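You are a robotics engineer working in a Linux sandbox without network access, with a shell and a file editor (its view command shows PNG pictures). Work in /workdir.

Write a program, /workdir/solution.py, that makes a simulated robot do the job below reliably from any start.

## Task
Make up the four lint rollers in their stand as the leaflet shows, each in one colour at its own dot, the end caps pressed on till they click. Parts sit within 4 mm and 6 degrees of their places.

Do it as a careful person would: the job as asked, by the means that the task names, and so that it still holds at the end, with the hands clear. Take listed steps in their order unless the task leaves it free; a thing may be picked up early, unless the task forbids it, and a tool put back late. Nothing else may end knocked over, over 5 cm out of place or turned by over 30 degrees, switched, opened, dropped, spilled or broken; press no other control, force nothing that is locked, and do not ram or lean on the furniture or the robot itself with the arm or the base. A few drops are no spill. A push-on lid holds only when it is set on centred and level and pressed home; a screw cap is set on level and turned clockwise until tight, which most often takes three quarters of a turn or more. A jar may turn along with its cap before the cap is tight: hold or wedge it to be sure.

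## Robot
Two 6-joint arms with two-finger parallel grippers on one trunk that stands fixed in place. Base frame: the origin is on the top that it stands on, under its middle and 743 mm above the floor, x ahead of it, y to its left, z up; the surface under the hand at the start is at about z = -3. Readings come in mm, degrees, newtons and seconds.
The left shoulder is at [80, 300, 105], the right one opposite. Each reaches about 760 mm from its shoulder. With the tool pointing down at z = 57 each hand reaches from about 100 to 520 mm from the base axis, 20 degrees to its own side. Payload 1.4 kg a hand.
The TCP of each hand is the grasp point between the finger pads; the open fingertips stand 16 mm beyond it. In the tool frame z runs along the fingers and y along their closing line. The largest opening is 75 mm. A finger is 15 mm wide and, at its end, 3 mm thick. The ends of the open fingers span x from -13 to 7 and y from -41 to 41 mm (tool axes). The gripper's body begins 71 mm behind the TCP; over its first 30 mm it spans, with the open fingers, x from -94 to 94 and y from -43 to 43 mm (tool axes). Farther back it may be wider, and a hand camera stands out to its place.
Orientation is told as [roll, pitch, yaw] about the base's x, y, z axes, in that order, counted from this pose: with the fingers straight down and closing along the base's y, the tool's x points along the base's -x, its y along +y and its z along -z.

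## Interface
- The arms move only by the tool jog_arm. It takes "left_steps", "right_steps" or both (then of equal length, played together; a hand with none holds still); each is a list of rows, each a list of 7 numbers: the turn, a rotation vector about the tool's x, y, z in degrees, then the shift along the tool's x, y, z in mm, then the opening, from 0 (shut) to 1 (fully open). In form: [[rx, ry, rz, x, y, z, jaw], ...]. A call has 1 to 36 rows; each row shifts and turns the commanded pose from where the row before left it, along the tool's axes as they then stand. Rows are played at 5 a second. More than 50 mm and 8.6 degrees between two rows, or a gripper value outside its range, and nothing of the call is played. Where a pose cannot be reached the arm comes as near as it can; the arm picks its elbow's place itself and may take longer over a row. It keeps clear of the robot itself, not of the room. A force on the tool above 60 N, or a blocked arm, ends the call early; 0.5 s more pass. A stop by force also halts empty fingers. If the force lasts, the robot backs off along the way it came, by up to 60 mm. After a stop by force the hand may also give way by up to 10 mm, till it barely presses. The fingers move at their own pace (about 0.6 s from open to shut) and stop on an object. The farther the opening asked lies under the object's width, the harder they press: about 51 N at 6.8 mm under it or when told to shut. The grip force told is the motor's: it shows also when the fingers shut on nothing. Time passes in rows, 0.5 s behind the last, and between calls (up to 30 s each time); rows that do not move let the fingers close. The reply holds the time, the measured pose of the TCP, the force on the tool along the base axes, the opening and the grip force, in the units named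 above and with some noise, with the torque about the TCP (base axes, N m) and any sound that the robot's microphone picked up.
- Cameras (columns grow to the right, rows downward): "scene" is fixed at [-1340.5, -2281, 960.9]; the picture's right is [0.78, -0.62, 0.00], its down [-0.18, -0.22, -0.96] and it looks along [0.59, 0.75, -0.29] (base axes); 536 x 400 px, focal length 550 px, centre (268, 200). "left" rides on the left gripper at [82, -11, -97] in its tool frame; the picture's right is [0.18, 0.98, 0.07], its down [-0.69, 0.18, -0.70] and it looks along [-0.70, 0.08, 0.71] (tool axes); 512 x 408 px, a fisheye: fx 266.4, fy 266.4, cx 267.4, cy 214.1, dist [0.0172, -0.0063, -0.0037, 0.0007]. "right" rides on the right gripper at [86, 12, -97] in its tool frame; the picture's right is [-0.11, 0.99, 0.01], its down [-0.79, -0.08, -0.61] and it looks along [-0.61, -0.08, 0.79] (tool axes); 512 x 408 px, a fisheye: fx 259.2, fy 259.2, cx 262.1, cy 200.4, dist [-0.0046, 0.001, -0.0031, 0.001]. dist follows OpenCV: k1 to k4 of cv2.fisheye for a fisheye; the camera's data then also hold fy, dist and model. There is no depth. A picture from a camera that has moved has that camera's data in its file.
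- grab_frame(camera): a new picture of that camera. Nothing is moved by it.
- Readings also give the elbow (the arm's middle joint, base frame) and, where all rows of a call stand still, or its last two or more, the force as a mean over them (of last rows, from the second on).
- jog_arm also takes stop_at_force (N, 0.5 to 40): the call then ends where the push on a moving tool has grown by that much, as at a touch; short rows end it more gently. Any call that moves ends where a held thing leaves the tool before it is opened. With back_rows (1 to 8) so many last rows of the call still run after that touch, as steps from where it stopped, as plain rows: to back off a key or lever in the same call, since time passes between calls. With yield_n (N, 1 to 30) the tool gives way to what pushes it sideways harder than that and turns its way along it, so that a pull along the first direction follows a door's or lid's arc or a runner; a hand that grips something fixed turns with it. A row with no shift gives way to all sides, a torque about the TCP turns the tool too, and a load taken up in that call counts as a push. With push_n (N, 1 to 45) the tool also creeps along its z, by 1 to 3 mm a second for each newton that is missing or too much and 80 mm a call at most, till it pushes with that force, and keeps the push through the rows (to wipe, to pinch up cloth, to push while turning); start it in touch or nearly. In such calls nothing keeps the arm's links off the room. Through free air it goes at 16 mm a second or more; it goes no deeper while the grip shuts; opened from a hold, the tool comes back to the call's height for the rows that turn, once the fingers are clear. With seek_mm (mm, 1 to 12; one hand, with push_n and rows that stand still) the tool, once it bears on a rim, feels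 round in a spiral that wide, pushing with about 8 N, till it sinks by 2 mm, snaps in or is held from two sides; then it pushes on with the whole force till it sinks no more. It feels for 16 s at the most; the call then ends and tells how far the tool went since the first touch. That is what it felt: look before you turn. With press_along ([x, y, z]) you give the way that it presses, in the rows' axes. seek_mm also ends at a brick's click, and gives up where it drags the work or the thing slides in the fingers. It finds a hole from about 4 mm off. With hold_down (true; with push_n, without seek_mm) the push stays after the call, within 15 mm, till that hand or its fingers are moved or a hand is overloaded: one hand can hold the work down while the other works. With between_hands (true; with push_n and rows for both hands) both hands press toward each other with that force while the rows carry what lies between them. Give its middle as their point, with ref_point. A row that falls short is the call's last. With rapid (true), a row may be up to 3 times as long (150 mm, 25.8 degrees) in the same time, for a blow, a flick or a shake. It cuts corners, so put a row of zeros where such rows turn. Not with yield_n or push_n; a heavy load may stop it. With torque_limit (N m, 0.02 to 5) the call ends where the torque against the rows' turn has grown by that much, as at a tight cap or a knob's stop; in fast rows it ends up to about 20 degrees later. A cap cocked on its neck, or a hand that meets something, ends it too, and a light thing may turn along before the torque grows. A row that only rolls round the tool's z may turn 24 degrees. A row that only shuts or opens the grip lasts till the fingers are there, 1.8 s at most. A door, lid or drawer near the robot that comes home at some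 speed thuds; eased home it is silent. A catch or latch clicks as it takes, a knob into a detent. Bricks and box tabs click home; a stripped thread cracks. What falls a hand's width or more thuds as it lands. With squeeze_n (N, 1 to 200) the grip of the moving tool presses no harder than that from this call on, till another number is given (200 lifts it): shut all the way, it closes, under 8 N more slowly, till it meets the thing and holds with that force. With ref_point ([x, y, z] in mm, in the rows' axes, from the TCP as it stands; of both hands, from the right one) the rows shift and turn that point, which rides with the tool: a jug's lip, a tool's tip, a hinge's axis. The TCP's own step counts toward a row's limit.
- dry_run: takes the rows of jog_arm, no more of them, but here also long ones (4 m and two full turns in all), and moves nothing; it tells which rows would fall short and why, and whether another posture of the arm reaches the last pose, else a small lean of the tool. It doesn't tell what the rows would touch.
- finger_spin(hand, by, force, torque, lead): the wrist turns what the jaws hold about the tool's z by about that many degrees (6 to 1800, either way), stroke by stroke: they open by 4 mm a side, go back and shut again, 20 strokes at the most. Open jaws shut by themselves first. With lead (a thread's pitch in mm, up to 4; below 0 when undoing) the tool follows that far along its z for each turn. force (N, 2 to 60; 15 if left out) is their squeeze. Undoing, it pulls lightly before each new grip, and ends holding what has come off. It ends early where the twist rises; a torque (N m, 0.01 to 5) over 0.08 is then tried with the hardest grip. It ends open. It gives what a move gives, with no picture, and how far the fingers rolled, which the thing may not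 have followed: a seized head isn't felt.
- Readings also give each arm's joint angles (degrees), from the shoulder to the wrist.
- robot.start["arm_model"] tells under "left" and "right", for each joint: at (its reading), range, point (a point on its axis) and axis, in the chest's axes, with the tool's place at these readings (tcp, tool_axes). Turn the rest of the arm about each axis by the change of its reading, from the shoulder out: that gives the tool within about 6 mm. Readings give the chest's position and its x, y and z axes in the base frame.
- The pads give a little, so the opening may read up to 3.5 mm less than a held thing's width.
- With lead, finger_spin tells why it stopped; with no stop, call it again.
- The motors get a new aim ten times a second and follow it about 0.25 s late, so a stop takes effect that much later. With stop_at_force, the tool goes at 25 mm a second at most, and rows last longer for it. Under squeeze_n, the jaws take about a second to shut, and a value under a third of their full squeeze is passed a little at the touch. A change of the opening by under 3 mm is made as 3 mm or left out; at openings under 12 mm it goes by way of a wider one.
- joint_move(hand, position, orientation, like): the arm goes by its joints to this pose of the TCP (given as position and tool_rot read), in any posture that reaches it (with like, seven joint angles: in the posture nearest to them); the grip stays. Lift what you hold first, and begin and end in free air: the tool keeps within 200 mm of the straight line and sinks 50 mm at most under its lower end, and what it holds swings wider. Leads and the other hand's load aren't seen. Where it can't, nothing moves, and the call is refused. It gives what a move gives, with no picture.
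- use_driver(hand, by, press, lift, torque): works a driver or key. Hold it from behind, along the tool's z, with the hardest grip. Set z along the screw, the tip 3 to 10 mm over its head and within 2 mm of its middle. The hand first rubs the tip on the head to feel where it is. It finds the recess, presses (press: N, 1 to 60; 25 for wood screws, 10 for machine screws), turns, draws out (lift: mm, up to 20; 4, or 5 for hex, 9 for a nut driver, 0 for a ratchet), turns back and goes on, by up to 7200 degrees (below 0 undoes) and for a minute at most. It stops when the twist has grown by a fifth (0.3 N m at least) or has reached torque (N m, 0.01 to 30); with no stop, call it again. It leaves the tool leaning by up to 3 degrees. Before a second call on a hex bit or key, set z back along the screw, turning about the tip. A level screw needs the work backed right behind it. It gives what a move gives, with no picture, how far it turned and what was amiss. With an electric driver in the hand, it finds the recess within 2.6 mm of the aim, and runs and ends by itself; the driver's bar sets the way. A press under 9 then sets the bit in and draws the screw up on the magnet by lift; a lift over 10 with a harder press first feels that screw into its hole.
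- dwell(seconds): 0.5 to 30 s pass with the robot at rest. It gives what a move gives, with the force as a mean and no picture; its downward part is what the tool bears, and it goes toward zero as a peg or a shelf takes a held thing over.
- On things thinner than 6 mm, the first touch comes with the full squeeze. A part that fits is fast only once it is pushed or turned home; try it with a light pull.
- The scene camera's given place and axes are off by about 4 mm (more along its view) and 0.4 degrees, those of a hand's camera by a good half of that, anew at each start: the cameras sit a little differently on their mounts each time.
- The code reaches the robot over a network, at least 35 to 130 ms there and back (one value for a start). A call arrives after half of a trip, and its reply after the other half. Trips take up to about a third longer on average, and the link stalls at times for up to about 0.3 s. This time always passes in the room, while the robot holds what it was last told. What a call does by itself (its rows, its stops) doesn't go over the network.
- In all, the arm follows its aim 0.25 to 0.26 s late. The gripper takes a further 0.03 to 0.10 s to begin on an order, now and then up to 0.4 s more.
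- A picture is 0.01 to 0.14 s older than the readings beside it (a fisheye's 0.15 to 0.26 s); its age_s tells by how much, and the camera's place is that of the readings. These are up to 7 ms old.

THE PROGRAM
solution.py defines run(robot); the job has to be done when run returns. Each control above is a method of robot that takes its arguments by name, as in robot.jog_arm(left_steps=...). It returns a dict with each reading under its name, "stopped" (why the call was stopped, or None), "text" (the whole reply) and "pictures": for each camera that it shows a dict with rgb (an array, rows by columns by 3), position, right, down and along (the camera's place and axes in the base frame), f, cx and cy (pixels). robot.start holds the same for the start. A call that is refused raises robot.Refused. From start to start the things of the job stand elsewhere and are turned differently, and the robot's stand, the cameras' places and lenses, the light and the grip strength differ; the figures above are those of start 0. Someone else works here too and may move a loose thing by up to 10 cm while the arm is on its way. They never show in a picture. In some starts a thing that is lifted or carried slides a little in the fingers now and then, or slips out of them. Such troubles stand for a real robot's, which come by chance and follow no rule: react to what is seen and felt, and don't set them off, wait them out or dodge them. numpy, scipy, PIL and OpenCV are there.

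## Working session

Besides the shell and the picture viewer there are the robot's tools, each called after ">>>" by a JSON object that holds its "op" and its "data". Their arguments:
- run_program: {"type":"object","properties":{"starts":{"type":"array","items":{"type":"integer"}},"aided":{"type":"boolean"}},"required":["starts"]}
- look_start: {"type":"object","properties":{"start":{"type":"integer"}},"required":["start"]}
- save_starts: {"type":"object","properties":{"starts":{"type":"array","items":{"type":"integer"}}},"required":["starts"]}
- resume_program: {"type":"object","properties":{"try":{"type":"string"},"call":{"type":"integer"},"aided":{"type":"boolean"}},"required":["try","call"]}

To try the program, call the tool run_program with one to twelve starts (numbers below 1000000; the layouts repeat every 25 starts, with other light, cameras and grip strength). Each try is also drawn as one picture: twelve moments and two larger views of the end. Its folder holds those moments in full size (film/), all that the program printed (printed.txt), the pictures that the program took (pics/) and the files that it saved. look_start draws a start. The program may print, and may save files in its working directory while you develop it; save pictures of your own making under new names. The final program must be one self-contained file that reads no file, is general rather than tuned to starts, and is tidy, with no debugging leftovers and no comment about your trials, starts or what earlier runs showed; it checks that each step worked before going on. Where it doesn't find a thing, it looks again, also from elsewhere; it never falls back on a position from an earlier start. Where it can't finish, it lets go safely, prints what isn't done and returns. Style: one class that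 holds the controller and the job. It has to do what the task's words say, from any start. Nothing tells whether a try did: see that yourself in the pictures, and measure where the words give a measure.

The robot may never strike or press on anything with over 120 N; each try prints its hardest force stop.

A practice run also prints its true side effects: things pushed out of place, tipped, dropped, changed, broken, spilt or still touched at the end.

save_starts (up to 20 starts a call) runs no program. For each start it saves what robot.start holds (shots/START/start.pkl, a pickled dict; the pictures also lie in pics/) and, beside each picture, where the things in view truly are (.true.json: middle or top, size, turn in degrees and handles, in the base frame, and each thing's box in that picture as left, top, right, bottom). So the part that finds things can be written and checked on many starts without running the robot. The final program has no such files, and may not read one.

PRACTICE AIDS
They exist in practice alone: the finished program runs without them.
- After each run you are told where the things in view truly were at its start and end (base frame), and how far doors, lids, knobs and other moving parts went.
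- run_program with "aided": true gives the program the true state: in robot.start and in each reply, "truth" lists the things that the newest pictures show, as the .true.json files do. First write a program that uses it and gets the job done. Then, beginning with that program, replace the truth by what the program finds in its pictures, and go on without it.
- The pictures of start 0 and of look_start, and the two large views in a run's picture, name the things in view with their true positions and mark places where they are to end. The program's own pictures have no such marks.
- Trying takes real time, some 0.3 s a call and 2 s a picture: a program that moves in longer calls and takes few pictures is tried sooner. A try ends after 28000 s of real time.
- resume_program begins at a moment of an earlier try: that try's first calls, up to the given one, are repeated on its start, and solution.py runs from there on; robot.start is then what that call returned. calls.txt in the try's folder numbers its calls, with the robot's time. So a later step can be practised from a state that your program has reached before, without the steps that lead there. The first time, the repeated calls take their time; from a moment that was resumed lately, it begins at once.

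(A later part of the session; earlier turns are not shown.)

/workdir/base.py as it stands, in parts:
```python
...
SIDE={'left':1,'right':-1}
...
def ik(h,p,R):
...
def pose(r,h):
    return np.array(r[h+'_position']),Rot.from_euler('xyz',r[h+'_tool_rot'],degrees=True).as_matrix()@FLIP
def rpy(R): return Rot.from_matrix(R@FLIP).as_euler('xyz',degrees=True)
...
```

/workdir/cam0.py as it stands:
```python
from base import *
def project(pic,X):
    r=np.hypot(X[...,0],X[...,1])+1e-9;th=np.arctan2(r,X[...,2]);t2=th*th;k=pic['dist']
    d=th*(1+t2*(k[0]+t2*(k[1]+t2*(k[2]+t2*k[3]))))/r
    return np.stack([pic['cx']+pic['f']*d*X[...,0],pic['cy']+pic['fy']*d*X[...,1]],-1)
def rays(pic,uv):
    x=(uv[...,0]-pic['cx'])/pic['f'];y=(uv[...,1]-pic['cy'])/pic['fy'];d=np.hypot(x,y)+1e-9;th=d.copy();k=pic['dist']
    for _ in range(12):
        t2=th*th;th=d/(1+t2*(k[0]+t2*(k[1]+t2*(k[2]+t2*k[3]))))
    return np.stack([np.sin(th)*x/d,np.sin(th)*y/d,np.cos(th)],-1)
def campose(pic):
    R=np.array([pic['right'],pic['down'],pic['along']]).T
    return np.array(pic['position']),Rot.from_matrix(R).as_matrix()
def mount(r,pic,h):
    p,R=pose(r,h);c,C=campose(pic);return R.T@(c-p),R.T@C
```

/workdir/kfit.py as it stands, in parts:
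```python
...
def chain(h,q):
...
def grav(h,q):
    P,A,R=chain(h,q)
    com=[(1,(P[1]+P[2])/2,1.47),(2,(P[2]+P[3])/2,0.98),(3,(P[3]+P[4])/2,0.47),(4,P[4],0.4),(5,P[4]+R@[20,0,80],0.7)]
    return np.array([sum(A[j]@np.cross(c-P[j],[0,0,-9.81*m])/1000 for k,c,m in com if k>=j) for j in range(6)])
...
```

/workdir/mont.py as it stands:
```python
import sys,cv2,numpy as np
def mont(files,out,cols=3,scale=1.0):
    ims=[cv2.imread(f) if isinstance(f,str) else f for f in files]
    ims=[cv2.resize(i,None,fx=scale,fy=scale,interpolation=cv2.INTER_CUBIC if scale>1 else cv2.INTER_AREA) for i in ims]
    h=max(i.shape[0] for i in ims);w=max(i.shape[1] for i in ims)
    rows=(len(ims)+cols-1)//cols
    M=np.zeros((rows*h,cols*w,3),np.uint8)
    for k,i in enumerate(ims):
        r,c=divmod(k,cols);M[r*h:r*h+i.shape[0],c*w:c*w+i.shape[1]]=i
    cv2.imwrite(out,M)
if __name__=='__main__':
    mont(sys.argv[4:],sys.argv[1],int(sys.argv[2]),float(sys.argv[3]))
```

View /workdir/tmp/a.png

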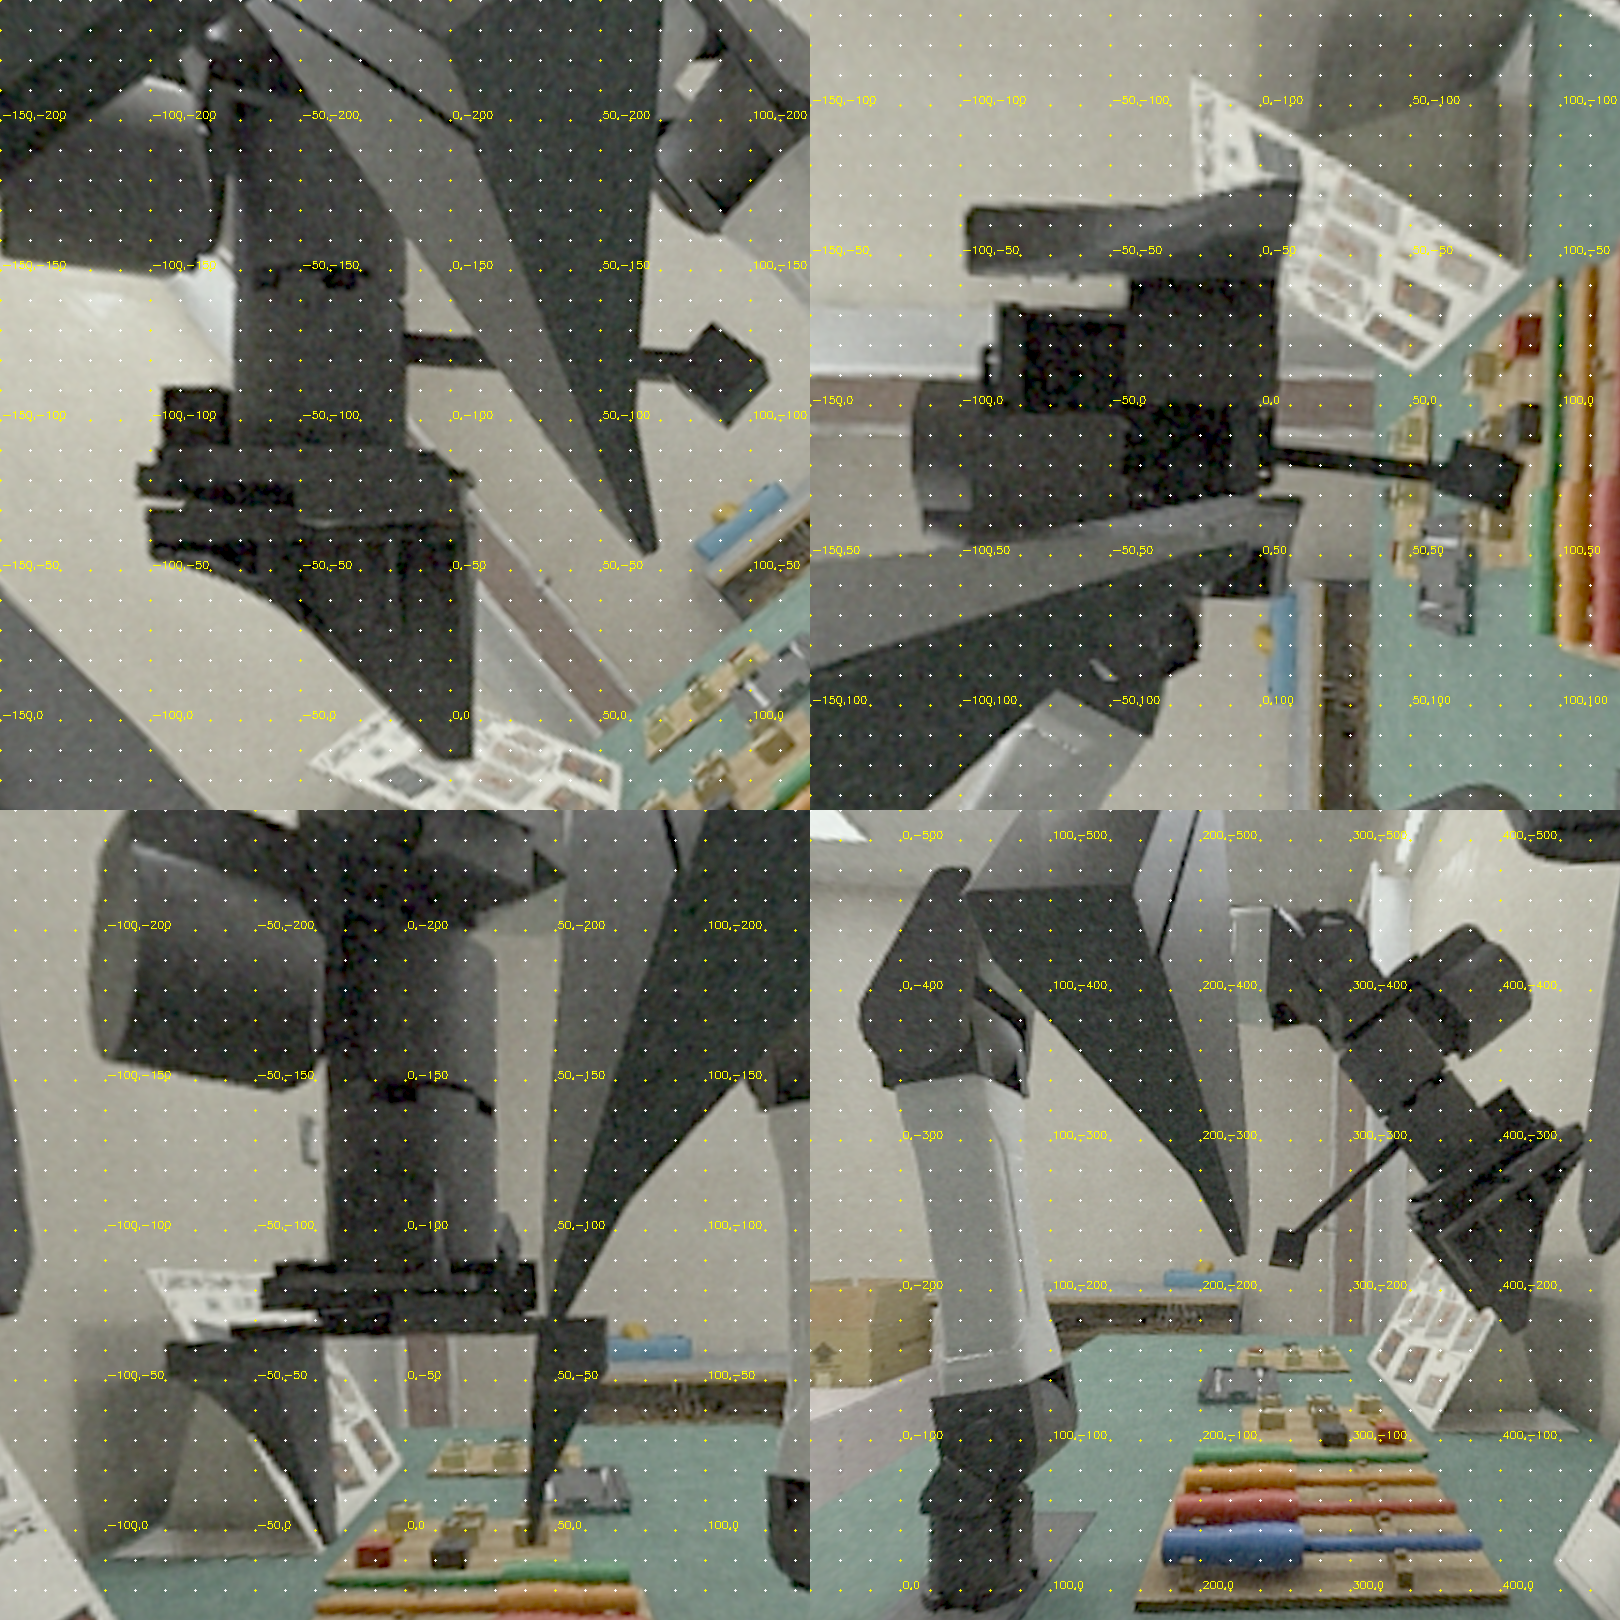

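```bash
cd /workdir && python3 - <<'E'
from kfit import *
for d in ('runs/005_start1','runs/005_start2'):
  V=pickle.load(open(d+'/log.pkl','rb'))['log']
  for h in SIDE:
    T=[];E=[];G=[];D=[]
    for v in V:
        if v['h']!=h: continue
        r=v['r'];q=ik(h,*pose(r,h));P,A,R=chain(h,q);p=pose(r,h)[0]
        T.append([A[j]@(np.cross((p-P[j])/1000,r[h+'_contact_force'])+r[h+'_moment']) for j in range(6)]);E.append(q-v['q']);G.append(grav(h,q));D.append(v['q']-v['q0'])
    T,E,G,D=map(np.array,(T,E,G,D))
    print(d,h)
    for j in range(6):
        A=np.c_[np.radians(E[:,j]),G[:,j]];k=np.linalg.lstsq(A,T[:,j],rcond=1e-6)[0]
        m=abs(D[:,j])>3;s=np.sign(D[m,j]);B=np.c_[s,s*abs(G[m,j]),G[m,j]] if j in(1,2,3) else s[:,None];f=np.linalg.lstsq(B,E[m,j],rcond=1e-6)[0]
        print('  j',j+1,'K,g',k,'res',(A@k-T[:,j]).std().round(2),'fric',f,'res',(B@f-E[m,j]).std().round(2),'G',G[:,j].min().round(1),G[:,j].max().round(1))
from ortho import *
V=pickle.load(open('runs/007_start1/log.pkl','rb'))['log']
# mast, from the scene cameras
ims=[]
for i in (2,13,6):
    p=pickle.load(open(f'shots/{i}/start.pkl','rb'))['pictures']['scene'];c,C=campose(p)
    A,B=np.meshgrid(np.arange(-250,100,1/1.2),np.arange(520,-30,-1/1.2));X=(np.stack([A,0*A,B],-1)-c)@C
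    im=cv2.remap(p['rgb'][...,::-1],(p['cx']+p['f']*X[...,0]/X[...,2]).astype('f4'),(p['cy']+p['f']*X[...,1]/X[...,2]).astype('f4'),cv2.INTER_CUBIC)
    for x in range(-250,100,50):
        for z in range(0,520,50): cv2.circle(im,(int((x+250)*1.2),int((520-z)*1.2)),2 if x==0 or z==0 else 1,(0,255,255),-1)
    ims.append(im)
mont(ims,'tmp/a.png',3,0.8)
E
```

```text
runs/005_start1 left
  j 1 K,g [19.44  0.  ] res 0.47 fric [-0.2] res 0.22 G 0.0 0.0
  j 2 K,g [-13.07  -0.  ] res 0.25 fric [-0.29 -0.07 -0.03] res 0.27 G 2.3 11.4
  j 3 K,g [48.72 -0.04] res 0.45 fric [ 2.13 -0.54  0.06] res 0.37 G 4.7 6.1
  j 4 K,g [-17.11  -0.06] res 0.55 fric [-0.43 -0.32  0.17] res 0.32 G -0.3 1.1
  j 5 K,g [1.72 0.15] res 0.13 fric [-0.77] res 0.21 G -0.5 0.4
  j 6 K,g [ 3.3  -0.49] res 0.1 fric [-0.57] res 0.36 G -0.1 0.1
runs/005_start1 right
  j 1 K,g [-3.26  0.  ] res 0.31 fric [-0.22] res 0.19 G 0.0 0.0
  j 2 K,g [-7.24  0.02] res 0.27 fric [-0.04 -0.12  0.  ] res 0.27 G 2.0 9.7
  j 3 K,g [45.66  0.03] res 0.33 fric [-0.55 -0.04 -0.  ] res 0.34 G 4.5 5.9
  j 4 K,g [3.51 0.13] res 0.44 fric [-0.48 -0.27  0.33] res 0.27 G -0.5 0.8
  j 5 K,g [ 1.43 -0.07] res 0.12 fric [-0.76] res 0.21 G -0.5 0.6
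  j 6 K,g [3.46 0.08] res 0.08 fric [-0.53] res 0.21 G -0.1 0.1
runs/005_start2 left
  j 1 K,g [25.01  0.  ] res 0.46 fric [-0.2] res 0.18 G 0.0 0.0
  j 2 K,g [-14.94   0.02] res 0.25 fric [-0.06 -0.12 -0.01] res 0.26 G 2.4 11.4
  j 3 K,g [47.04 -0.02] res 0.43 fric [-1.1   0.03  0.06] res 0.37 G 4.7 6.1
  j 4 K,g [-12.4   -0.01] res 0.55 fric [-0.53 -0.68 -0.04] res 0.25 G -0.3 1.1
  j 5 K,g [2.6  0.11] res 0.1 fric [-0.79] res 0.25 G -0.5 0.4
  j 6 K,g [-0.36 -0.31] res 0.12 fric [-0.51] res 0.28 G -0.1 0.1
runs/005_start2 right
  j 1 K,g [5.7 0. ] res 0.37 fric [-0.21] res 0.29 G 0.0 0.0
  j 2 K,g [-2.99  0.02] res 0.28 fric [-0.38 -0.07 -0.  ] res 0.37 G 2.1 9.7
  j 3 K,g [42.47  0.03] res 0.42 fric [ 1.01 -0.34 -0.01] res 0.35 G 4.4 5.9
  j 4 K,g [1.25 0.07] res 0.43 fric [-0.75  0.14  0.56] res 0.3 G -0.5 0.8
  j 5 K,g [-0.09  0.09] res 0.13 fric [-0.91] res 0.2 G -0.5 0.6
  j 6 K,g [-0.24  0.2 ] res 0.09 fric [-0.43] res 0.29 G -0.1 0.1
```

View /workdir/tmp/a.png

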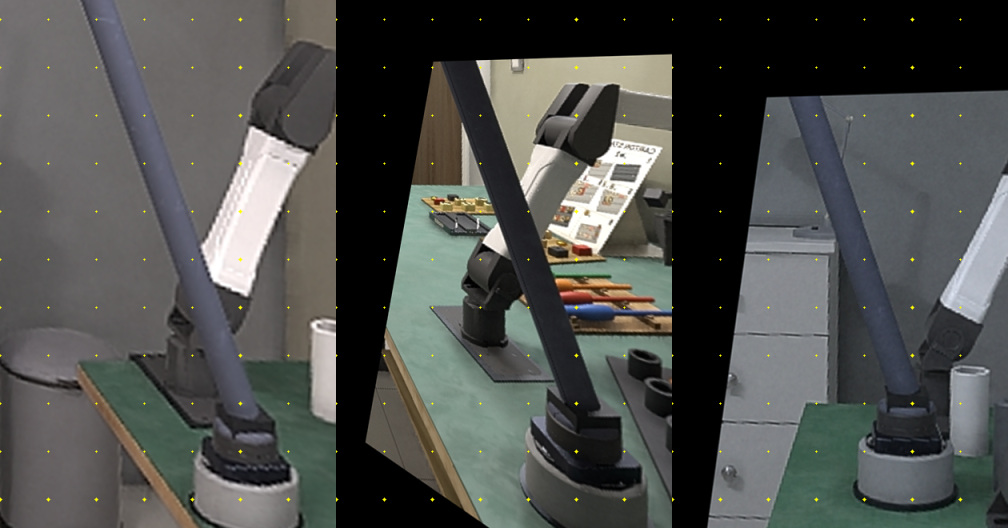

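```bash
mkdir -p /workdir/src && cd /workdir && cat > src/a_geometry.py <<'E'
"""Make up four lint rollers in their stand with a two-armed robot.

The order is the leaflet's: handles, guard rings, cores, refills, end caps.

The hand cameras first survey the bench. One Kalman filter then holds the poses of all parts together with the
errors of both arms, and every picture refines it by the outlines of the parts. Each part is looked at again before
it is taken, measured in the fingers, lined up over its seat with both cameras, lowered, and checked where it sits.

Lengths are in mm, angles in degrees and forces in newtons. A pose is a point p and a rotation matrix R.
"""
from types import SimpleNamespace as Record

import cv2
import numpy as np
from scipy.optimize import least_squares
from scipy.spatial import ConvexHull
from scipy.spatial.transform import Rotation

# ---------------------------------------------------------------------------------------------------- geometry

X, Y, Z = np.eye(3)
DEGREE = np.pi / 180
TOOL_DOWN = np.diag([-1.0, 1.0, -1.0])


def length(v):
    return np.sqrt(np.sum(np.square(v), axis=-1))


def unit(v):
    return v / (length(v)[..., None] + 1e-12)


def turn(axis, degrees):
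    """Rotation(s) about the x, y or z axis, which is given as 0, 1 or 2."""
    angle = np.radians(degrees)
    i, j = (axis + 1) % 3, (axis + 2) % 3
    R = np.zeros(np.shape(angle) + (3, 3))
    R[..., axis, axis] = 1
    R[..., i, i] = R[..., j, j] = np.cos(angle)
    R[..., j, i] = np.sin(angle)
    R[..., i, j] = -R[..., j, i]
    return R


def rotation(vector):
    return Rotation.from_rotvec(vector, degrees=True).as_matrix()


def rotation_vector(R):
    return Rotation.from_matrix(R).as_rotvec(degrees=True)


def angle_between(a, b):
    return np.degrees(np.arctan2(length(np.cross(a, b)), np.sum(a * b, axis=-1)))


def align(a, b):
    """The smallest rotation that takes direction a to direction b."""
    return rotation(unit(np.cross(a, b)) * angle_between(a, b))


def twist_map(origin, R, point):
    """Takes a small shift and turn of a frame, in the axes R, to the shift and turn of a point that rides on it."""
    M = np.zeros((6, 6))
    M[:3, :3] = M[3:, 3:] = R
    M[:3, 3:] = np.cross(R.T, point - origin).T * DEGREE
    return M


def tool_axes(heading, tilt):
    """Tool rotation(s) with a level closing line and the fingers raised from straight down toward the heading."""
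    return turn(2, heading) @ turn(1, -np.asarray(tilt, float)) @ TOOL_DOWN


# ---------------------------------------------------------------------------------------------------- the arms

SIDE = {"left": 1, "right": -1}
OTHER = {"left": "right", "right": "left"}
SHOULDER = {hand: np.array([60.0, 300.0 * side, 105.0]) for hand, side in SIDE.items()}
SHOULDER_OFFSET, UPPER_ARM, FOREARM, WRIST = 20.0, 264.0, np.array([245.0, 0.0, 60.0]), 74.0
WRIST_TO_TCP = np.array([44.0, 0.0, 166.3])
FLANGE = turn(1, 90)
JOINT_LOW = np.array([-135.0, -80.0, -66.0, -84.0, -78.0, -112.0])
JOINT_HIGH = np.array([135.0, 112.0, 80.0, 85.0, 78.0, 112.0])
LINK_MASSES = (1.47, 0.98, 0.47, 0.4, 0.7)
FULL_OPENING = 75.0

# Corners of the convex pieces of a finger (y counts from its pad) and of the palm, in the tool frame.
FINGER = (np.array([[7, 0, 16], [7, 3, 16], [-6, 0, 16], [-6, 3, 16], [7, 0, -70], [7, 30, -70], [7, 30, -46],
                    [-55, 0, -35], [-55, 10, -35], [-55, 0, -70], [-55, 23, -70]], float),
          np.array([[-55, 0, -35], [-55, 10, -35], [-55, 0, -70], [-55, 23, -70], [-102, 0, -52], [-102, 22, -52],
                    [-102, 0, -70], [-102, 22, -70]], float))
PALM = np.array([[x, y, z] for x in (-104, 8) for y in (-42, 42) for z in (-135, -63)], float)

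# Balls (x, y, z, radius) that cover the links, each in the frame of its link.
LINK_BALLS = [np.array(balls, float) for balls in (
    [[0, 0, -65, 46], [20, 0, 0, 46]],
    [[0, 0, z, 43] for z in (55, 105, 155, 205)],
    [[0, 0, 0, 48], [45, 0, 55, 42]] + [[x, 0, 60, 37] for x in (95, 145, 195)],
    [[0, 0, 0, 40], [64, 0, 50, 35], [64, 0, 80, 36]])]
HAND_BALLS = np.array([[-44, 0, z, 32] for z in (-180, -145, -112)]
                      + [[x, y, -80, 19] for x in (-88, -48, -9) for y in (-24, 0, 24)], float)
FINGER_BALLS = np.array([[3.5, 1.5, 12.5, 4], [-5, 1.5, 10, 4.5], [2, 3, 2, 5.5], [-13, 2.5, 0, 6], [0, 6, -12, 8],
                         [-24, 4, -14, 9], [-3, 12, -30, 12], [-38, 8, -33, 13], [-6, 17, -52, 16],
                         [-45, 12, -55, 16], [-86, 11, -61, 15]], float)


def arm_chain(hand, q):
    """Joint points, joint axes, link frames and tool pose for one or many sets of joint angles."""
    q = np.asarray(q, float)
    base = turn(2, q[..., 0])
    upper = base @ turn(1, q[..., 1])
    fore = upper @ turn(1, q[..., 2])
    wrist = fore @ turn(1, q[..., 3])
    R = wrist @ turn(2, -q[..., 4]) @ turn(0, q[..., 5]) @ FLANGE
    shoulder = SHOULDER[hand] + SHOULDER_OFFSET * base[..., 0]
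    elbow = shoulder + UPPER_ARM * upper[..., 2]
    knuckle = elbow + fore @ FOREARM
    centre = knuckle + WRIST * wrist[..., 0]
    points = [np.broadcast_to(SHOULDER[hand], elbow.shape), shoulder, elbow, knuckle, centre, centre]
    axes = [base[..., 2], base[..., 1], base[..., 1], base[..., 1], -wrist[..., 2], R[..., 2]]
    return Record(points=np.stack(points, -2), axes=np.stack(axes, -2), frames=(base, upper, fore, wrist),
                  p=centre + R @ WRIST_TO_TCP, R=R)


def joint_angles(hand, p, R):
    """Joint angles, with the elbow up, for one or many tool poses; NaN where a pose is out of reach."""
    centre = p - R @ WRIST_TO_TCP - SHOULDER[hand]
    swing = np.degrees(np.arctan2(centre[..., 1], centre[..., 0]))
    M = turn(2, -swing) @ R @ FLANGE.T
    sideways = -np.degrees(np.arcsin(np.clip(M[..., 1, 0], -1, 1)))
    pitch = np.degrees(np.arctan2(-M[..., 2, 0], M[..., 0, 0]))
    M = turn(2, sideways) @ turn(1, -pitch) @ M
    roll = np.degrees(np.arctan2(M[..., 2, 1], M[..., 1, 1]))
    out = length(centre[..., :2]) - SHOULDER_OFFSET - WRIST * np.cos(pitch * DEGREE)
    up = centre[..., 2] + WRIST * np.sin(pitch * DEGREE)
    fore = length(FOREARM)
    cosine = (out ** 2 + up ** 2 - UPPER_ARM ** 2 - fore ** 2) / (2 * UPPER_ARM * fore)
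    bend = np.where(np.abs(cosine) <= 1, np.arccos(np.clip(cosine, -1, 1)), np.nan)
    shoulder = np.degrees(np.arctan2(out, up) - np.arctan2(fore * np.sin(bend), UPPER_ARM + fore * np.cos(bend)))
    elbow = np.degrees(bend + np.arctan2(FOREARM[2], FOREARM[0])) - 90
    return np.stack([swing, shoulder, elbow, pitch - shoulder - elbow, sideways, roll], -1)


def joint_room(q):
    """How far the joints stay from their limits; below zero where a posture can't be taken."""
    return np.nan_to_num(np.minimum(q - JOINT_LOW, JOINT_HIGH - q), nan=-99).min(-1)


def arm_jacobian(chain, point):
    """Shift and turn of a point on the hand for one degree of each joint."""
    return np.vstack([np.cross(chain.axes, point - chain.points).T * DEGREE, chain.axes.T])


def gravity_torques(chain):
    """The torque (N m) that the arm's own weight puts on each joint."""
    points = chain.points
    centres = [*(points[1:5] + points[2:6]) / 2, points[5] + chain.R @ [20, 0, 80]]
    torques = np.zeros(6)
    for link, (centre, mass) in enumerate(zip(centres, LINK_MASSES), 2):
        torques[:link] -= 9.81e-3 * mass * np.cross(chain.axes, centre - points)[:link, 2]
    return torques


def gripper_pieces(opening):
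    """Corners of the gripper's convex pieces in the tool frame."""
    return [(piece + Y * opening / 2) * [1, side, 1] for piece in FINGER for side in (1, -1)] + [PALM]


def gripper_balls(opening, camera):
    """Balls that cover the gripper and its camera in the tool frame; those of the fingers come last."""
    body = camera + [6, 0, -12]
    stalk = [[*np.array([-15, 0, -124]) * (1 - k) + body * k, 9] for k in (0.25, 0.45, 0.65)]
    fingers = [(FINGER_BALLS + [0, opening / 2, 0, 0]) * [1, side, 1, 1] for side in (1, -1)]
    return np.vstack([HAND_BALLS, stalk, [[*body, 20]], *fingers])


def arm_balls(hand, q, tool_balls):
    """Centres (postures x balls x 3) and radii of the balls that cover an arm, from the shoulder out."""
    chain = arm_chain(hand, q)
    frames = [(chain.points[:, i], chain.frames[i], balls) for i, balls in enumerate(LINK_BALLS)]
    frames.append((chain.p, chain.R, tool_balls))
    centres = [p[:, None] + balls[:, :3] @ R.transpose(0, 2, 1) for p, R, balls in frames]
    return np.concatenate(centres, 1), np.concatenate([balls[:, 3] for _, _, balls in frames])


def cylinder_distance(points, start, end, radius):
    half = length(end - start) / 2
    offset = points - (start + end) / 2
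    along = offset @ unit(end - start)
    side = np.sqrt(np.maximum(np.einsum("...i,...i", offset, offset) - along ** 2, 0)) - radius
    ends = np.abs(along) - half
    return np.where((side > 0) & (ends > 0), np.hypot(side, ends), np.maximum(side, ends))


def box_distance(points, centre, R, half):
    excess = np.abs((points - centre) @ R) - half
    return length(np.maximum(excess, 0)) + np.minimum(excess.max(-1), 0)


# ---------------------------------------------------------------------------------------------------- the parts

COLOURS = ("red", "orange", "green", "blue")
TINTS = ("grey", "bench", "wood") + COLOURS

# Sections (radius, height) of the parts, anticlockwise, for a kit of scale 1; the true scale is measured.
PROFILES = {kind: np.array(profile, float) for kind, profile in {
    "handle": [[0, 0], [9.5, 0], [11, 1.5], [11, 35], [12.9, 52], [13.5, 66], [12.9, 79], [11.3, 91], [4.9, 91],
               [4.9, 207.5], [3, 210], [0, 210]],
    "ring": [[5.7, 0], [24.7, 0], [24.7, 10], [5.7, 10]],
    "core": [[6.5, 0], [18.7, 0], [18.7, 100], [6.5, 100]],
    "refill": [[19.7, 0], [23.7, 0], [23.7, 101], [19.7, 101]],
    "cap": [[0, 0], [20, 0], [20, 14.5], [18.5, 16], [0, 16]],
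    "socket": [[12.5, 7], [17.5, 7], [17.5, 41], [12.5, 41]],
    "dot": [[0, 7], [9.2, 7], [9.2, 7.2], [0, 7.2]]}.items()}
RADIUS = {kind: profile[:, 0].max() for kind, profile in PROFILES.items()}
HEIGHT = {kind: profile[:, 1].max() for kind, profile in PROFILES.items()}
GRIP_LENGTH, ROD_RADIUS = 91.0, 4.9
STAND_HALF = np.array([159.0, 45.5, 3.5])
SOCKET_PITCH, SOCKET_ROW, DOT_ROW = 79.0, -9.0, 28.0


def socket_place(index):
    return np.array([(index - 1.5) * SOCKET_PITCH, SOCKET_ROW, 0.0])


def solids_of(thing):
    """The solids of revolution of a thing, each as its profile, its place in the thing's frame and its tint."""
    if thing.kind != "stand":
        return [(PROFILES[thing.kind], np.zeros(3), thing.colour)]
    dots = [(PROFILES["dot"], socket_place(i) + Y * (DOT_ROW - SOCKET_ROW), colour)
            for i, colour in enumerate(thing.order)]
    return dots + [(PROFILES["socket"], socket_place(i), "grey") for i in range(len(thing.order))]


def outline(profile, eye, spacing, with_creases):
    """Points, tangents and outward directions along the edges of a solid seen from eye, and which are creases."""
    edges = np.roll(profile, -1, 0) - profile
    normals = unit(edges[:, ::-1] * [1, -1])
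    out, bearing = np.hypot(eye[0], eye[1]) + 1e-9, np.arctan2(eye[1], eye[0])
    level = normals[:, 1] * (eye[2] - profile[:, 1]) - normals[:, 0] * profile[:, 0]
    rows = []
    for i, (corner, edge, normal) in enumerate(zip(profile, edges, normals)):
        if corner[0] > 0 and normals[i - 1] @ edge < 0:
            angles = np.linspace(0, 2 * np.pi, max(12, int(2 * np.pi * corner[0] / spacing)), endpoint=False) + 0.1
            before, after = (normals[k, 0] * out * np.cos(angles) + level[k] > 0 for k in (i - 1, i))
            crease = before & after & with_creases
            rows += [[angles[k], *corner, 0, 0, 1, *(normals[i - 1] + normal), crease[k]]
                     for k in np.flatnonzero((before != after) | crease)]
        if corner[0] > 0 and abs(level[i]) < abs(normal[0]) * out:
            angle, count = np.arccos(-level[i] / (normal[0] * out)), round(length(edge) / spacing)
            rows += [[side * angle, *(corner + edge * (k + 0.5) / count), *unit(edge), 0, *normal, False]
                     for side in (1, -1) for k in range(count)]
    rows = np.array(rows, float).reshape(-1, 9)
    frames = turn(2, np.degrees(rows[:, 0] + bearing))
    radial, around = frames[..., 0], frames[..., 1]
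    return (radial * rows[:, 1:2] + Z * rows[:, 2:3], radial * rows[:, 3:4] + Z * rows[:, 4:5] + around * rows[:, 5:6],
            radial * rows[:, 6:7] + Z * rows[:, 7:8], rows[:, 8] > 0)


def hidden_by_solid(profile, eye, points):
    """Which points a solid hides from the eye; all are given in the solid's frame."""
    edges = np.roll(profile, -1, 0) - profile
    nr, nz = unit(edges[:, ::-1] * [1, -1]).T
    rays = points - eye
    offset = nr * profile[:, 0] + nz * (profile[:, 1] - eye[2])
    a = nr ** 2 * np.sum(rays[:, :2] ** 2, 1)[:, None] - (nz * rays[:, 2:]) ** 2
    b = nr ** 2 * (rays[:, :2] @ eye[:2])[:, None] + offset * nz * rays[:, 2:]
    c = nr ** 2 * (eye[:2] @ eye[:2]) - offset ** 2
    root = np.sqrt(np.maximum(b * b - a * c, 0))
    t = np.stack([-b - root, -b + root]) / (a + 1e-12)
    hits = eye + t[..., None] * rays[:, None]
    dr, dz = np.hypot(hits[..., 0], hits[..., 1]) - profile[:, 0], hits[..., 2] - profile[:, 1]
    share = (dr * edges[:, 0] + dz * edges[:, 1]) / np.sum(edges ** 2, 1)
    on_face = (np.abs(nr * dr + nz * dz) < 0.02) & (share >= 0) & (share <= 1)
    return (on_face & (t > 0) & (t < 1 - 2 / length(rays)[:, None])).any((0, 2))


def hidden_by_piece(corners, eye, points, margin):
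    """Which points a convex piece, grown by the margin, hides from the eye."""
    planes = ConvexHull(corners).equations
    rate = (points - eye) @ planes[:, :3].T
    t = -(planes[:, :3] @ eye + planes[:, 3] - margin) / (rate + 1e-12)
    enter, leave = np.where(rate < 0, t, 0).max(1), np.where(rate > 0, t, 1).min(1)
    return (enter < leave) & (enter < 1 - 5 / length(points - eye))


def hidden_by_balls(centres, radii, eye, points):
    along = np.clip(unit(points - eye) @ (centres - eye).T, 0, length(points - eye)[:, None] - 8)
    return (length(eye + along[..., None] * unit(points - eye)[:, None] - centres) < radii).any(1)


E
cat > src/b_vision.py <<'E'
# ---------------------------------------------------------------------------------------------------- pictures

CELL = 2.0
BENCH_GRID = np.stack(np.meshgrid(np.arange(-70, 780, CELL), np.arange(-800, 640, CELL), [0.0], indexing="ij"),
                      -1)[:, :, 0].astype(np.float32)


def lens_stretch(lens, angle):
    k, square = lens["dist"], angle * angle
    return 1 + square * (k[0] + square * (k[1] + square * (k[2] + square * k[3])))


def project(lens, points):
    """Fisheye pixels of points that are given in the camera's frame."""
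    out = np.hypot(points[..., 0], points[..., 1]) + 1e-9
    angle = np.minimum(np.arctan2(out, points[..., 2]), 1.4)
    stretch = angle * lens_stretch(lens, angle) / out
    return points[..., :2] * stretch[..., None] * [lens["f"], lens["fy"]] + [lens["cx"], lens["cy"]]


def pixel_rays(lens, pixels):
    flat = (np.asarray(pixels, float) - [lens["cx"], lens["cy"]]) / [lens["f"], lens["fy"]]
    angle = out = length(flat)[..., None] + 1e-9
    for _ in range(10):
        angle = out / lens_stretch(lens, angle)
    return np.concatenate([flat * np.sin(angle) / out, np.cos(angle)], -1)


def pixels_of(view, points):
    return project(view.lens, (points - view.p) @ view.R)


def on_level(view, pixels, height):
    """Where the rays through these pixels meet the level plane at this height."""
    rays = pixel_rays(view.lens, pixels) @ view.R.T
    return view.p + rays * ((height - view.p[2]) / np.minimum(rays[..., 2:], -0.01))


def sample(image, pixels, interpolation=cv2.INTER_LINEAR):
    """The image's values at a row or a grid of pixels; zero outside of it."""
    grid = np.asarray(pixels, np.float32)
    values = cv2.remap(image, grid.reshape(-1, grid.shape[-2], 2), None, interpolation)
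    return values.reshape(grid.shape[:-1] + image.shape[2:])


def develop(picture, mount, opening):
    """Balance a picture on the grey of the fingers, name each pixel's tint and mark where the room is seen."""
    image = picture["rgb"].astype(np.float32)
    gripper = np.zeros(image.shape[:2], np.uint8)
    for corners in gripper_pieces(opening):
        for face in corners[ConvexHull(corners).simplices]:
            border = np.linspace(face, np.roll(face, -1, 0), 8, axis=1).reshape(-1, 3)
            cv2.fillPoly(gripper, [project(picture, (border - mount[0]) @ mount[1]).round().astype(np.int32)], 1)
    rows, columns = np.indices(gripper.shape)
    radius = np.hypot(columns - picture["cx"], rows - picture["cy"]).astype(int)
    brightness = np.bincount(radius.ravel(), image.mean(2).ravel()) / np.maximum(np.bincount(radius.ravel()), 1)
    lit = radius < np.flatnonzero(brightness > 0.3 * brightness[200:240].mean())[-1] - 5
    lit[:3] = lit[-3:] = lit[:, :3] = lit[:, -3:] = False
    smooth = cv2.GaussianBlur(image, (0, 0), 0.9)
    fingers = smooth[(cv2.erode(gripper, np.ones((21, 21))) > 0) & lit]
    cast = np.median((fingers + 1) / (fingers.mean(1, keepdims=True) + 1), 0)
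    tone = np.log(smooth / cast + 4)
    warm, cold = tone[..., 0] - tone[..., 1], tone[..., 2] - tone[..., 1]
    room = lit & (cv2.dilate(gripper, np.ones((13, 13))) == 0)
    likely = room & (warm < -0.16) & (warm + cold > -0.8) & (cold < 0.15)
    bench = np.array([np.median(warm[likely]), np.median(cold[likely])] if likely.sum() > 3000 else [-0.3, -0.07])
    hue = np.degrees(np.arctan2(-cold, warm))
    tints = np.zeros(gripper.shape, np.uint8)
    for tint, where in (("bench", warm * bench[0] + cold * bench[1] > 0.55 * bench @ bench),
                        ("wood", warm - cold > 0.3),
                        ("red", (warm > 0.45) & (hue <= 40)),
                        ("orange", (warm > 0.33) & (warm - cold > 0.88) & (hue > 40)),
                        ("green", (warm < -0.3) & (cold < -0.22) & (warm + cold < min(bench.sum() - 0.3, -0.72))),
                        ("blue", (warm < -0.1) & (cold > 0.27))):
        tints[where] = TINTS.index(tint)
    lens = {key: picture[key] for key in ("f", "fy", "cx", "cy", "dist")}
    return Record(lens=lens, image=image / cast, tints=tints, lit=lit.astype(np.uint8), room=room.astype(np.uint8),
                  dark=float(np.median(fingers)))


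def edge_candidates(view, edge, reach):
    """For each outline point, the offsets along its normal of the likeliest edges, and how good they are."""
    steps = np.arange(-reach - 3, reach + 3.1, 0.5)
    line = edge.pixels[:, None] + steps[:, None] * edge.normals[:, None]
    along = edge.normals[:, None, ::-1] * [1, -1]
    colours = cv2.blur(sum(sample(view.image, line + k * along) for k in (-1.2, 0, 1.2)) / 3, (3, 1))
    change = np.roll(colours, -2, 1) - np.roll(colours, 2, 1)
    slope = length(change - 0.55 * change.mean(2, keepdims=True))
    contrast = slope / (colours.mean(2) + 12)
    own = sample(view.tints, line, cv2.INTER_NEAREST) == edge.tints[:, None]
    inside, outside = np.roll(own, 4, 1) | np.roll(own, 6, 1), np.roll(own, -4, 1) & np.roll(own, -5, 1)
    doubt = np.where(edge.tints == TINTS.index("grey"), np.where(edge.creases, 1.0, 0.7), 0.0)[:, None]
    before, after = np.roll(slope, 1, 1), np.roll(slope, -1, 1)
    peak = (slope >= before) & (slope > after) & (contrast > 0.05) & (np.abs(steps) <= reach)
    merit = peak * inside * np.where(outside, doubt, 1) * contrast / (contrast + 0.12)
    offsets = steps + 0.25 * (after - before) / np.maximum(2 * slope - before - after, 1e-6)
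    best = np.argsort(-merit, 1)[:, :4]
    merit = np.take_along_axis(merit, best, 1)
    return np.where(merit > 0, np.take_along_axis(offsets, best, 1), 0), merit


def match_edges(jacobian, offsets, merit, starts, widths):
    """The change, in standard deviations, that lays the outline best onto the edges, and each point's edge."""
    change = starts
    for width in widths:
        miss = offsets - (change @ jacobian.T)[..., None]
        fit = merit * np.exp(-0.5 * (miss / width) ** 2)
        weights = fit.max(2)
        chosen = offsets[np.arange(len(offsets)), fit.argmax(2)]
        weighted = jacobian.T * (4 * weights / width ** 2)[:, None]
        change = np.linalg.solve(weighted @ jacobian + np.eye(starts.shape[1]), weighted @ chosen[..., None])[..., 0]
    best = np.argmax(weights.sum(1) - 0.1 * np.sum(change ** 2, 1))
    return change[best], chosen[best], weights[best]


def round_blobs(view):
    """The whole, roundish patches of each colour in a picture."""
    blobs = []
    inner = cv2.erode(view.room, np.ones((5, 5)))
    brightness = cv2.GaussianBlur(view.image.max(2), (0, 0), 0.8)
    for colour in COLOURS:
        mask = cv2.morphologyEx((view.tints == TINTS.index(colour)).astype(np.uint8), cv2.MORPH_OPEN, np.ones((3, 3)))
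        for border in cv2.findContours(mask, cv2.RETR_EXTERNAL, cv2.CHAIN_APPROX_NONE)[0]:
            pixels = border[:, 0]
            if cv2.contourArea(border) < 40 or not inner[pixels[:, 1], pixels[:, 0]].all():
                continue
            centre, axes, angle = cv2.fitEllipse(border)
            shape = turn(2, angle)[:2, :2] * axes / 2
            if min(axes) < 0.35 * max(axes) or np.std(length((pixels - centre) @ np.linalg.inv(shape).T)) > 0.075:
                continue
            disc = np.mgrid[-0.4:0.41:0.05, -0.4:0.41:0.05].reshape(2, -1).T @ shape.T + centre
            middle = sample(brightness, disc)
            blobs.append(Record(view=view, colour=colour, centre=np.array(centre), border=pixels,
                                holed=middle.min() < 0.62 * np.percentile(middle, 75)))
    return blobs


def name_blob(blob, bench):
    """Which kind of part a blob is, judged by its size on the bench, and where its middle lies; else None."""
    for kind in ["ring"] if blob.holed else ["cap", "dot"]:
        height = bench + PROFILES[kind][:, 1].mean()
        middle = on_level(blob.view, blob.centre, height)
        sight = unit(middle - blob.view.p)
        width = np.ptp(on_level(blob.view, blob.border, height) @ unit(np.cross(sight, Z)))
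        if sight[2] < -0.42 and 0.72 < width / (2 * RADIUS[kind]) < 1.3:
            return kind, middle
    return None


def gather_blobs(blobs, bench, tolerance):
    """For each kind and colour, the blobs that most pictures place alike, and that place."""
    sightings = {}
    for blob in blobs:
        named = name_blob(blob, bench)
        if named:
            sightings.setdefault((named[0], blob.colour), []).append((blob, named[1]))
    groups = {}
    for key, seen in sightings.items():
        places = np.array([place for _, place in seen])
        steep = np.array([-unit(place - blob.view.p)[2] for blob, place in seen])
        near = length(places[:, None] - places) < tolerance
        members = np.flatnonzero(near[np.argmax(near @ steep ** 2)])
        groups[key] = Record(blobs=[seen[i][0] for i in members], place=np.median(places[members], 0))
    return groups


def plan_view(view, height):
    """Pixels of the bench grid raised to this height, and where the picture shows them well."""
    points = BENCH_GRID + np.float32(Z * height - view.p)
    pixels = project(view.lens, points @ view.R.astype(np.float32)).astype(np.float32)
    steep = view.p[2] - height > 0.27 * length(points)
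    return pixels, (sample(view.room, pixels, cv2.INTER_NEAREST) > 0) & steep


def tint_shares(views, height):
    """For each cell at this height, the share of the pictures that show each tint there, and how many show it."""
    counts = np.zeros((len(TINTS),) + BENCH_GRID.shape[:2], np.float32)
    for view in views:
        pixels, seen = plan_view(view, height)
        counts += (sample(view.tints, pixels, cv2.INTER_NEAREST) == np.arange(len(TINTS))[:, None, None]) & seen
    total = counts.sum(0)
    return dict(zip(TINTS, counts / np.maximum(total, 1))), total


def lying_handle(share, scale):
    """Foot and direction of the handle-shaped patch in a map of one colour's share; else None."""
    mask = cv2.morphologyEx((share > 0.5).astype(np.uint8), cv2.MORPH_CLOSE, np.ones((3, 3)))
    count, labels = cv2.connectedComponents(mask)
    for label in range(1, count):
        points = BENCH_GRID[labels == label].astype(float)
        if len(points) * CELL ** 2 < 1500:
            continue
        middle = points.mean(0)
        axis = np.linalg.svd(points - middle, full_matrices=False)[2][0]
        axis *= np.sign(np.sum(((points - middle) @ axis) ** 3))
        along = (points - middle) @ axis
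        if 0.7 < np.ptp(along) / (HEIGHT["handle"] * scale) < 1.2:
            return middle + axis * along.min(), axis
    return None


def upright_tubes(views, bench, scale):
    """Likely places of upright cores and refills, best first: their rims coincide when seen at their own height."""
    top = bench + HEIGHT["core"] * scale
    slopes, count = np.zeros((2,) + BENCH_GRID.shape[:2], np.float32), 0
    for view in views:
        pixels, seen = plan_view(view, top)
        slope = np.array(np.gradient(sample(np.log(view.image.mean(2) + 8), pixels)))
        slopes += seen * slope / (np.hypot(*slope) + 0.06)
        count = count + seen
    slopes /= count + 0.7
    grey = np.min([cv2.blur(np.where(seen > 0, shares["grey"], 0.8).astype(np.float32), (9, 9))
                   for shares, seen in (tint_shares(views, height) for height in (top - 5, (top + bench) / 2))], 0)
    offsets = np.mgrid[-15:16, -15:16] * CELL
    distance = np.hypot(*offsets) + 1e-9

    def rim(radius):
        band = np.exp(-0.5 * ((distance - radius * scale) / 1.3) ** 2)
        return sum(cv2.filter2D(slopes[i], -1, band * offsets[i] / distance / band.sum()) for i in (0, 1))

    scores = {"core": rim(PROFILES["core"][0, 0]), "refill": (rim(PROFILES["refill"][0, 0] - 0.7)
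                                                                - rim(RADIUS["refill"] + 0.7)) / 1.5}
    found = []
    for kind, score in scores.items():
        score = score * (grey > 0.75)
        for cell in np.argwhere((score > 0.15) & (score == cv2.dilate(score, np.ones((15, 15))))):
            found.append((score[tuple(cell)], kind, BENCH_GRID[tuple(cell)] + Z * bench))
    return [(kind, place) for _, kind, place in sorted(found, key=lambda entry: -entry[0])]


def leaflet_boxes(views, bench, tubes):
    """Boxes round the leaflets that lean back behind the work, from the straight edges where they meet the bench."""
    paper, bare = np.zeros((2,) + BENCH_GRID.shape[:2])
    for view in views:
        pixels, seen = plan_view(view, bench)
        free = np.ones_like(view.room)
        for tube in tubes:
            rims = [tube + turn(2, np.arange(0, 360, 30)) @ [28, 0, height] for height in (0, 55, 110)]
            cv2.fillConvexPoly(free, cv2.convexHull(pixels_of(view, np.vstack(rims)).astype(np.int32)), 0)
        seen &= sample(free, pixels, cv2.INTER_NEAREST) > 0
        tints = sample(view.tints, pixels, cv2.INTER_NEAREST)
        paper += seen & (tints == TINTS.index("grey")) & (sample(view.image.mean(2), pixels) > 2 * view.dark)
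        bare += seen & (tints == TINTS.index("bench"))
    bare, paper = bare > 0.25 * paper, paper > 4 * bare
    front = BENCH_GRID[paper & np.roll(paper, -3, 0) & ~np.roll(paper, 1, 0) & np.roll(bare, 4, 0)].astype(float)
    front = front[front[:, 0] > 330]
    boxes = []
    while len(front) > 25:
        normals = turn(2, np.arange(-35, 35.1, 0.5)) @ X
        depths = (normals @ front.T / 2).astype(int) + 400
        votes = np.array([np.convolve(np.bincount(row, minlength=1200), np.ones(3), "same") for row in depths])
        i, depth = np.unravel_index(votes.argmax(), votes.shape)
        if votes[i, depth] < 25:
            break
        normal, along = normals[i], np.cross(Z, normals[i])
        on_line = front[np.abs(depths[i] - depth) <= 1]
        front = front[np.abs(depths[i] - depth) > 5]
        origin = normal * np.mean(on_line @ normal)
        spots = np.arange(-900, 700, 4.0)
        behind = origin + 12 * normal + spots[:, None] * along
        gaps = spots[sample(cv2.blur(bare.astype(np.float32), (5, 5)),
                            (behind - BENCH_GRID[0, 0])[:, 1::-1] / CELL) > 0.6]
        gaps = np.r_[spots[0], gaps, spots[-1]]
        for k in np.flatnonzero(np.histogram(on_line @ along, gaps)[0] >= 12):
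            R = np.column_stack([normal, along, Z]) @ turn(1, 31)
            half = np.array([60, (gaps[k + 1] - gaps[k]) / 2, 175])
            boxes.append((origin + Z * bench + along * (gaps[k] + half[1]) + R @ (half * [1, 0, 1]), R, half))
    return boxes


E
cat > src/c_belief.py <<'E'
# ---------------------------------------------------------------------------------------------------- the job

# An arm's errors: joint offsets, sag for each N m, play that weight takes up, loose play, the camera's mount.
OFFSET, SAG, TAKEN_UP, PLAY, MOUNT = (slice(6 * i, 6 * i + 6) for i in range(5))
ARM_ERRORS = np.array([[0, 0, 0, 0, 0, 0], [0, 0.045, 0.07, 0.35, 0.6, 0.5], [0, 0, 0, 0.12, 0.05, 0],
                       [0, 0, 0, 0, 0, 0], [0, 0, 0, 0, 0, 0]]).ravel()
ARM_SPREAD = np.array([[0.5, 0.4, 0.4, 1.5, 1.8, 2.2], [0, 0.02, 0.03, 0.15, 0.3, 0.5], [0, 0, 0, 0.05, 0.05, 0.05],
                       [0.15, 0.04, 0.05, 0.1, 0.1, 0.12], [2.5, 2.5, 2.5, 0.25, 0.25, 0.25]]).ravel()
BENCH, SCALE = 60, 61

# How much a thing may shift and turn when it is brushed, by how it rests.
GIVE = {"standing": [2, 2, 0.02, 0.02, 0.02, 0.7], "lying": [2, 2, 0.7, 0.7, 0.7, 1.5],
        "held": [1.5, 0.3, 1.5, 0.5, 3, 0.5], "socketed": [0.5, 0.5, 0.05, 0.8, 0.8, 0],
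        "threaded": [0.5, 0.5, 0.1, 0.5, 0.5, 0]}


class RollerJob:
    """Controls both arms, keeps track of the parts and makes up the rollers."""

    def __init__(self, robot):
        self.robot = robot
        self.reading = robot.start
        self.random = np.random.default_rng(0)
        self.arms = {}
        for index, hand in enumerate(SIDE):
            p, R = self.read_pose(hand)
            picture = robot.start["pictures"][hand]
            axes = Rotation.from_matrix(np.column_stack([picture[key] for key in ("right", "down", "along")]))
            self.arms[hand] = Record(
                kind="arm", hand=hand, slot=index * len(ARM_ERRORS), errors=ARM_ERRORS.copy(), held=None,
                mount=(R.T @ (picture["position"] - p), R.T @ axes.as_matrix()), q=joint_angles(hand, p, R),
                opening=FULL_OPENING, jaw=FULL_OPENING, command=None, friction=np.ones(6))
        self.bench, self.scale = -3.0, 1.0
        self.covariance = np.diag(np.r_[ARM_SPREAD, ARM_SPREAD, 6, 0.06] ** 2)
        self.things, self.boxes, self.stand = [], [], None

    # ------------------------------------------------------------------------------------------ what is believed

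    def read_pose(self, hand):
        R = Rotation.from_euler("xyz", self.reading[hand + "_tool_rot"], degrees=True).as_matrix()
        return np.array(self.reading[hand + "_position"]), R @ TOOL_DOWN

    def take_reading(self, reading):
        """Adopt a reply's readings. The loose play of an arm that has moved is unknown again."""
        self.reading = reading
        for arm in self.arms.values():
            q = joint_angles(arm.hand, *self.read_pose(arm.hand))
            if np.abs(q - arm.q).max() > 0.25:
                self.forget(arm.slot + PLAY.start, ARM_SPREAD[PLAY])
                arm.errors[PLAY] = 0
            arm.q, arm.opening = q, reading[arm.hand + "_opening"]

    @staticmethod
    def error_weights(arm, q):
        """How much each of an arm's joint errors counts in a posture."""
        torques = gravity_torques(arm_chain(arm.hand, q))
        return np.array([np.ones(6), torques, np.tanh(torques / 0.04), np.ones(6)])

    def joint_errors(self, arm, q):
        return np.sum(self.error_weights(arm, q) * arm.errors[:MOUNT.start].reshape(4, 6), 0)

    def pose(self, body):
        """The believed pose of an arm's tool or of a thing; None stands for the base."""
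        if body is None:
            return np.zeros(3), np.eye(3)
        if body.kind == "arm":
            chain = arm_chain(body.hand, body.q + self.joint_errors(body, body.q))
            return chain.p, chain.R
        p, R = self.pose(body.parent)
        return p + R @ body.p, R @ body.R

    @staticmethod
    def camera_mount(arm):
        error = arm.errors[MOUNT]
        return arm.mount[0] + error[:3], rotation(error[3:]) @ arm.mount[1]

    def place_view(self, view):
        """Give a picture the believed pose of its camera."""
        (p, R), mount = self.pose(view.arm), self.camera_mount(view.arm)
        view.p, view.R = p + R @ mount[0], R @ mount[1]

    def sensitivity(self, body, point):
        """How a point on an arm's tool or on a thing shifts and turns with each value of the filter."""
        if body is None:
            return np.zeros((6, len(self.covariance)))
        if body.kind == "arm":
            M = self.sensitivity(None, point)
            jacobian = arm_jacobian(arm_chain(body.hand, body.q + self.joint_errors(body, body.q)), point)
            M[:, body.slot:body.slot + MOUNT.start] = np.tile(jacobian, 4) * self.error_weights(body, body.q).ravel()
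            return M
        M = self.sensitivity(body.parent, point)
        M[:, body.slot:body.slot + 6] = twist_map(self.pose(body)[0], self.pose(body.parent)[1], point)
        return M

    def seen_sensitivity(self, view, thing):
        """The same for a thing as a camera sees it, with the kit's scale as a seventh row."""
        point, mount = self.pose(thing)[0], view.arm.slot + MOUNT.start
        M = self.sensitivity(thing, point) - self.sensitivity(view.arm, point)
        M[:, mount:mount + 6] -= twist_map(view.p, self.pose(view.arm)[1], point)
        return np.vstack([M, np.eye(len(self.covariance))[SCALE]])

    def forget(self, slot, spread):
        span = slice(slot, slot + len(spread))
        self.covariance[span] = self.covariance[:, span] = 0
        self.covariance[span, span] = np.diag(np.square(spread))

    def loosen(self, thing, times=1.0):
        span = slice(thing.slot, thing.slot + 6)
        self.covariance[span, span] += np.diag(np.square(GIVE[thing.rest])) * times ** 2

    def surprise(self, H, miss, noise):
        return miss @ np.linalg.solve(H @ self.covariance @ H.T + noise, miss)

    def correct(self, H, miss, noise):
        """One step of the Kalman filter."""
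        gain = np.linalg.solve(H @ self.covariance @ H.T + noise, H @ self.covariance).T
        step = gain @ miss
        self.covariance -= gain @ H @ self.covariance
        self.covariance = (self.covariance + self.covariance.T) / 2
        self.bench += step[BENCH]
        self.scale += step[SCALE]
        for arm in self.arms.values():
            arm.errors += step[arm.slot:arm.slot + len(ARM_ERRORS)]
        for thing in self.things:
            thing.p = thing.p + step[thing.slot:thing.slot + 3]
            thing.R = rotation(step[thing.slot + 3:thing.slot + 6]) @ thing.R

    def put(self, thing, rest, parent, p, R, spread):
        """Believe that a thing rests this way on a parent, at about this pose in the base frame."""
        origin, axes = self.pose(parent)
        thing.rest, thing.parent, thing.p, thing.R, thing.missed = rest, parent, axes.T @ (p - origin), axes.T @ R, 0
        self.forget(thing.slot, spread)
        if rest == "standing":
            H = np.zeros((1, len(self.covariance)))
            H[0, thing.slot + 2], H[0, BENCH] = 1, -1
            self.correct(H, np.array([self.bench - thing.p[2]]), np.array([[0.01]]))

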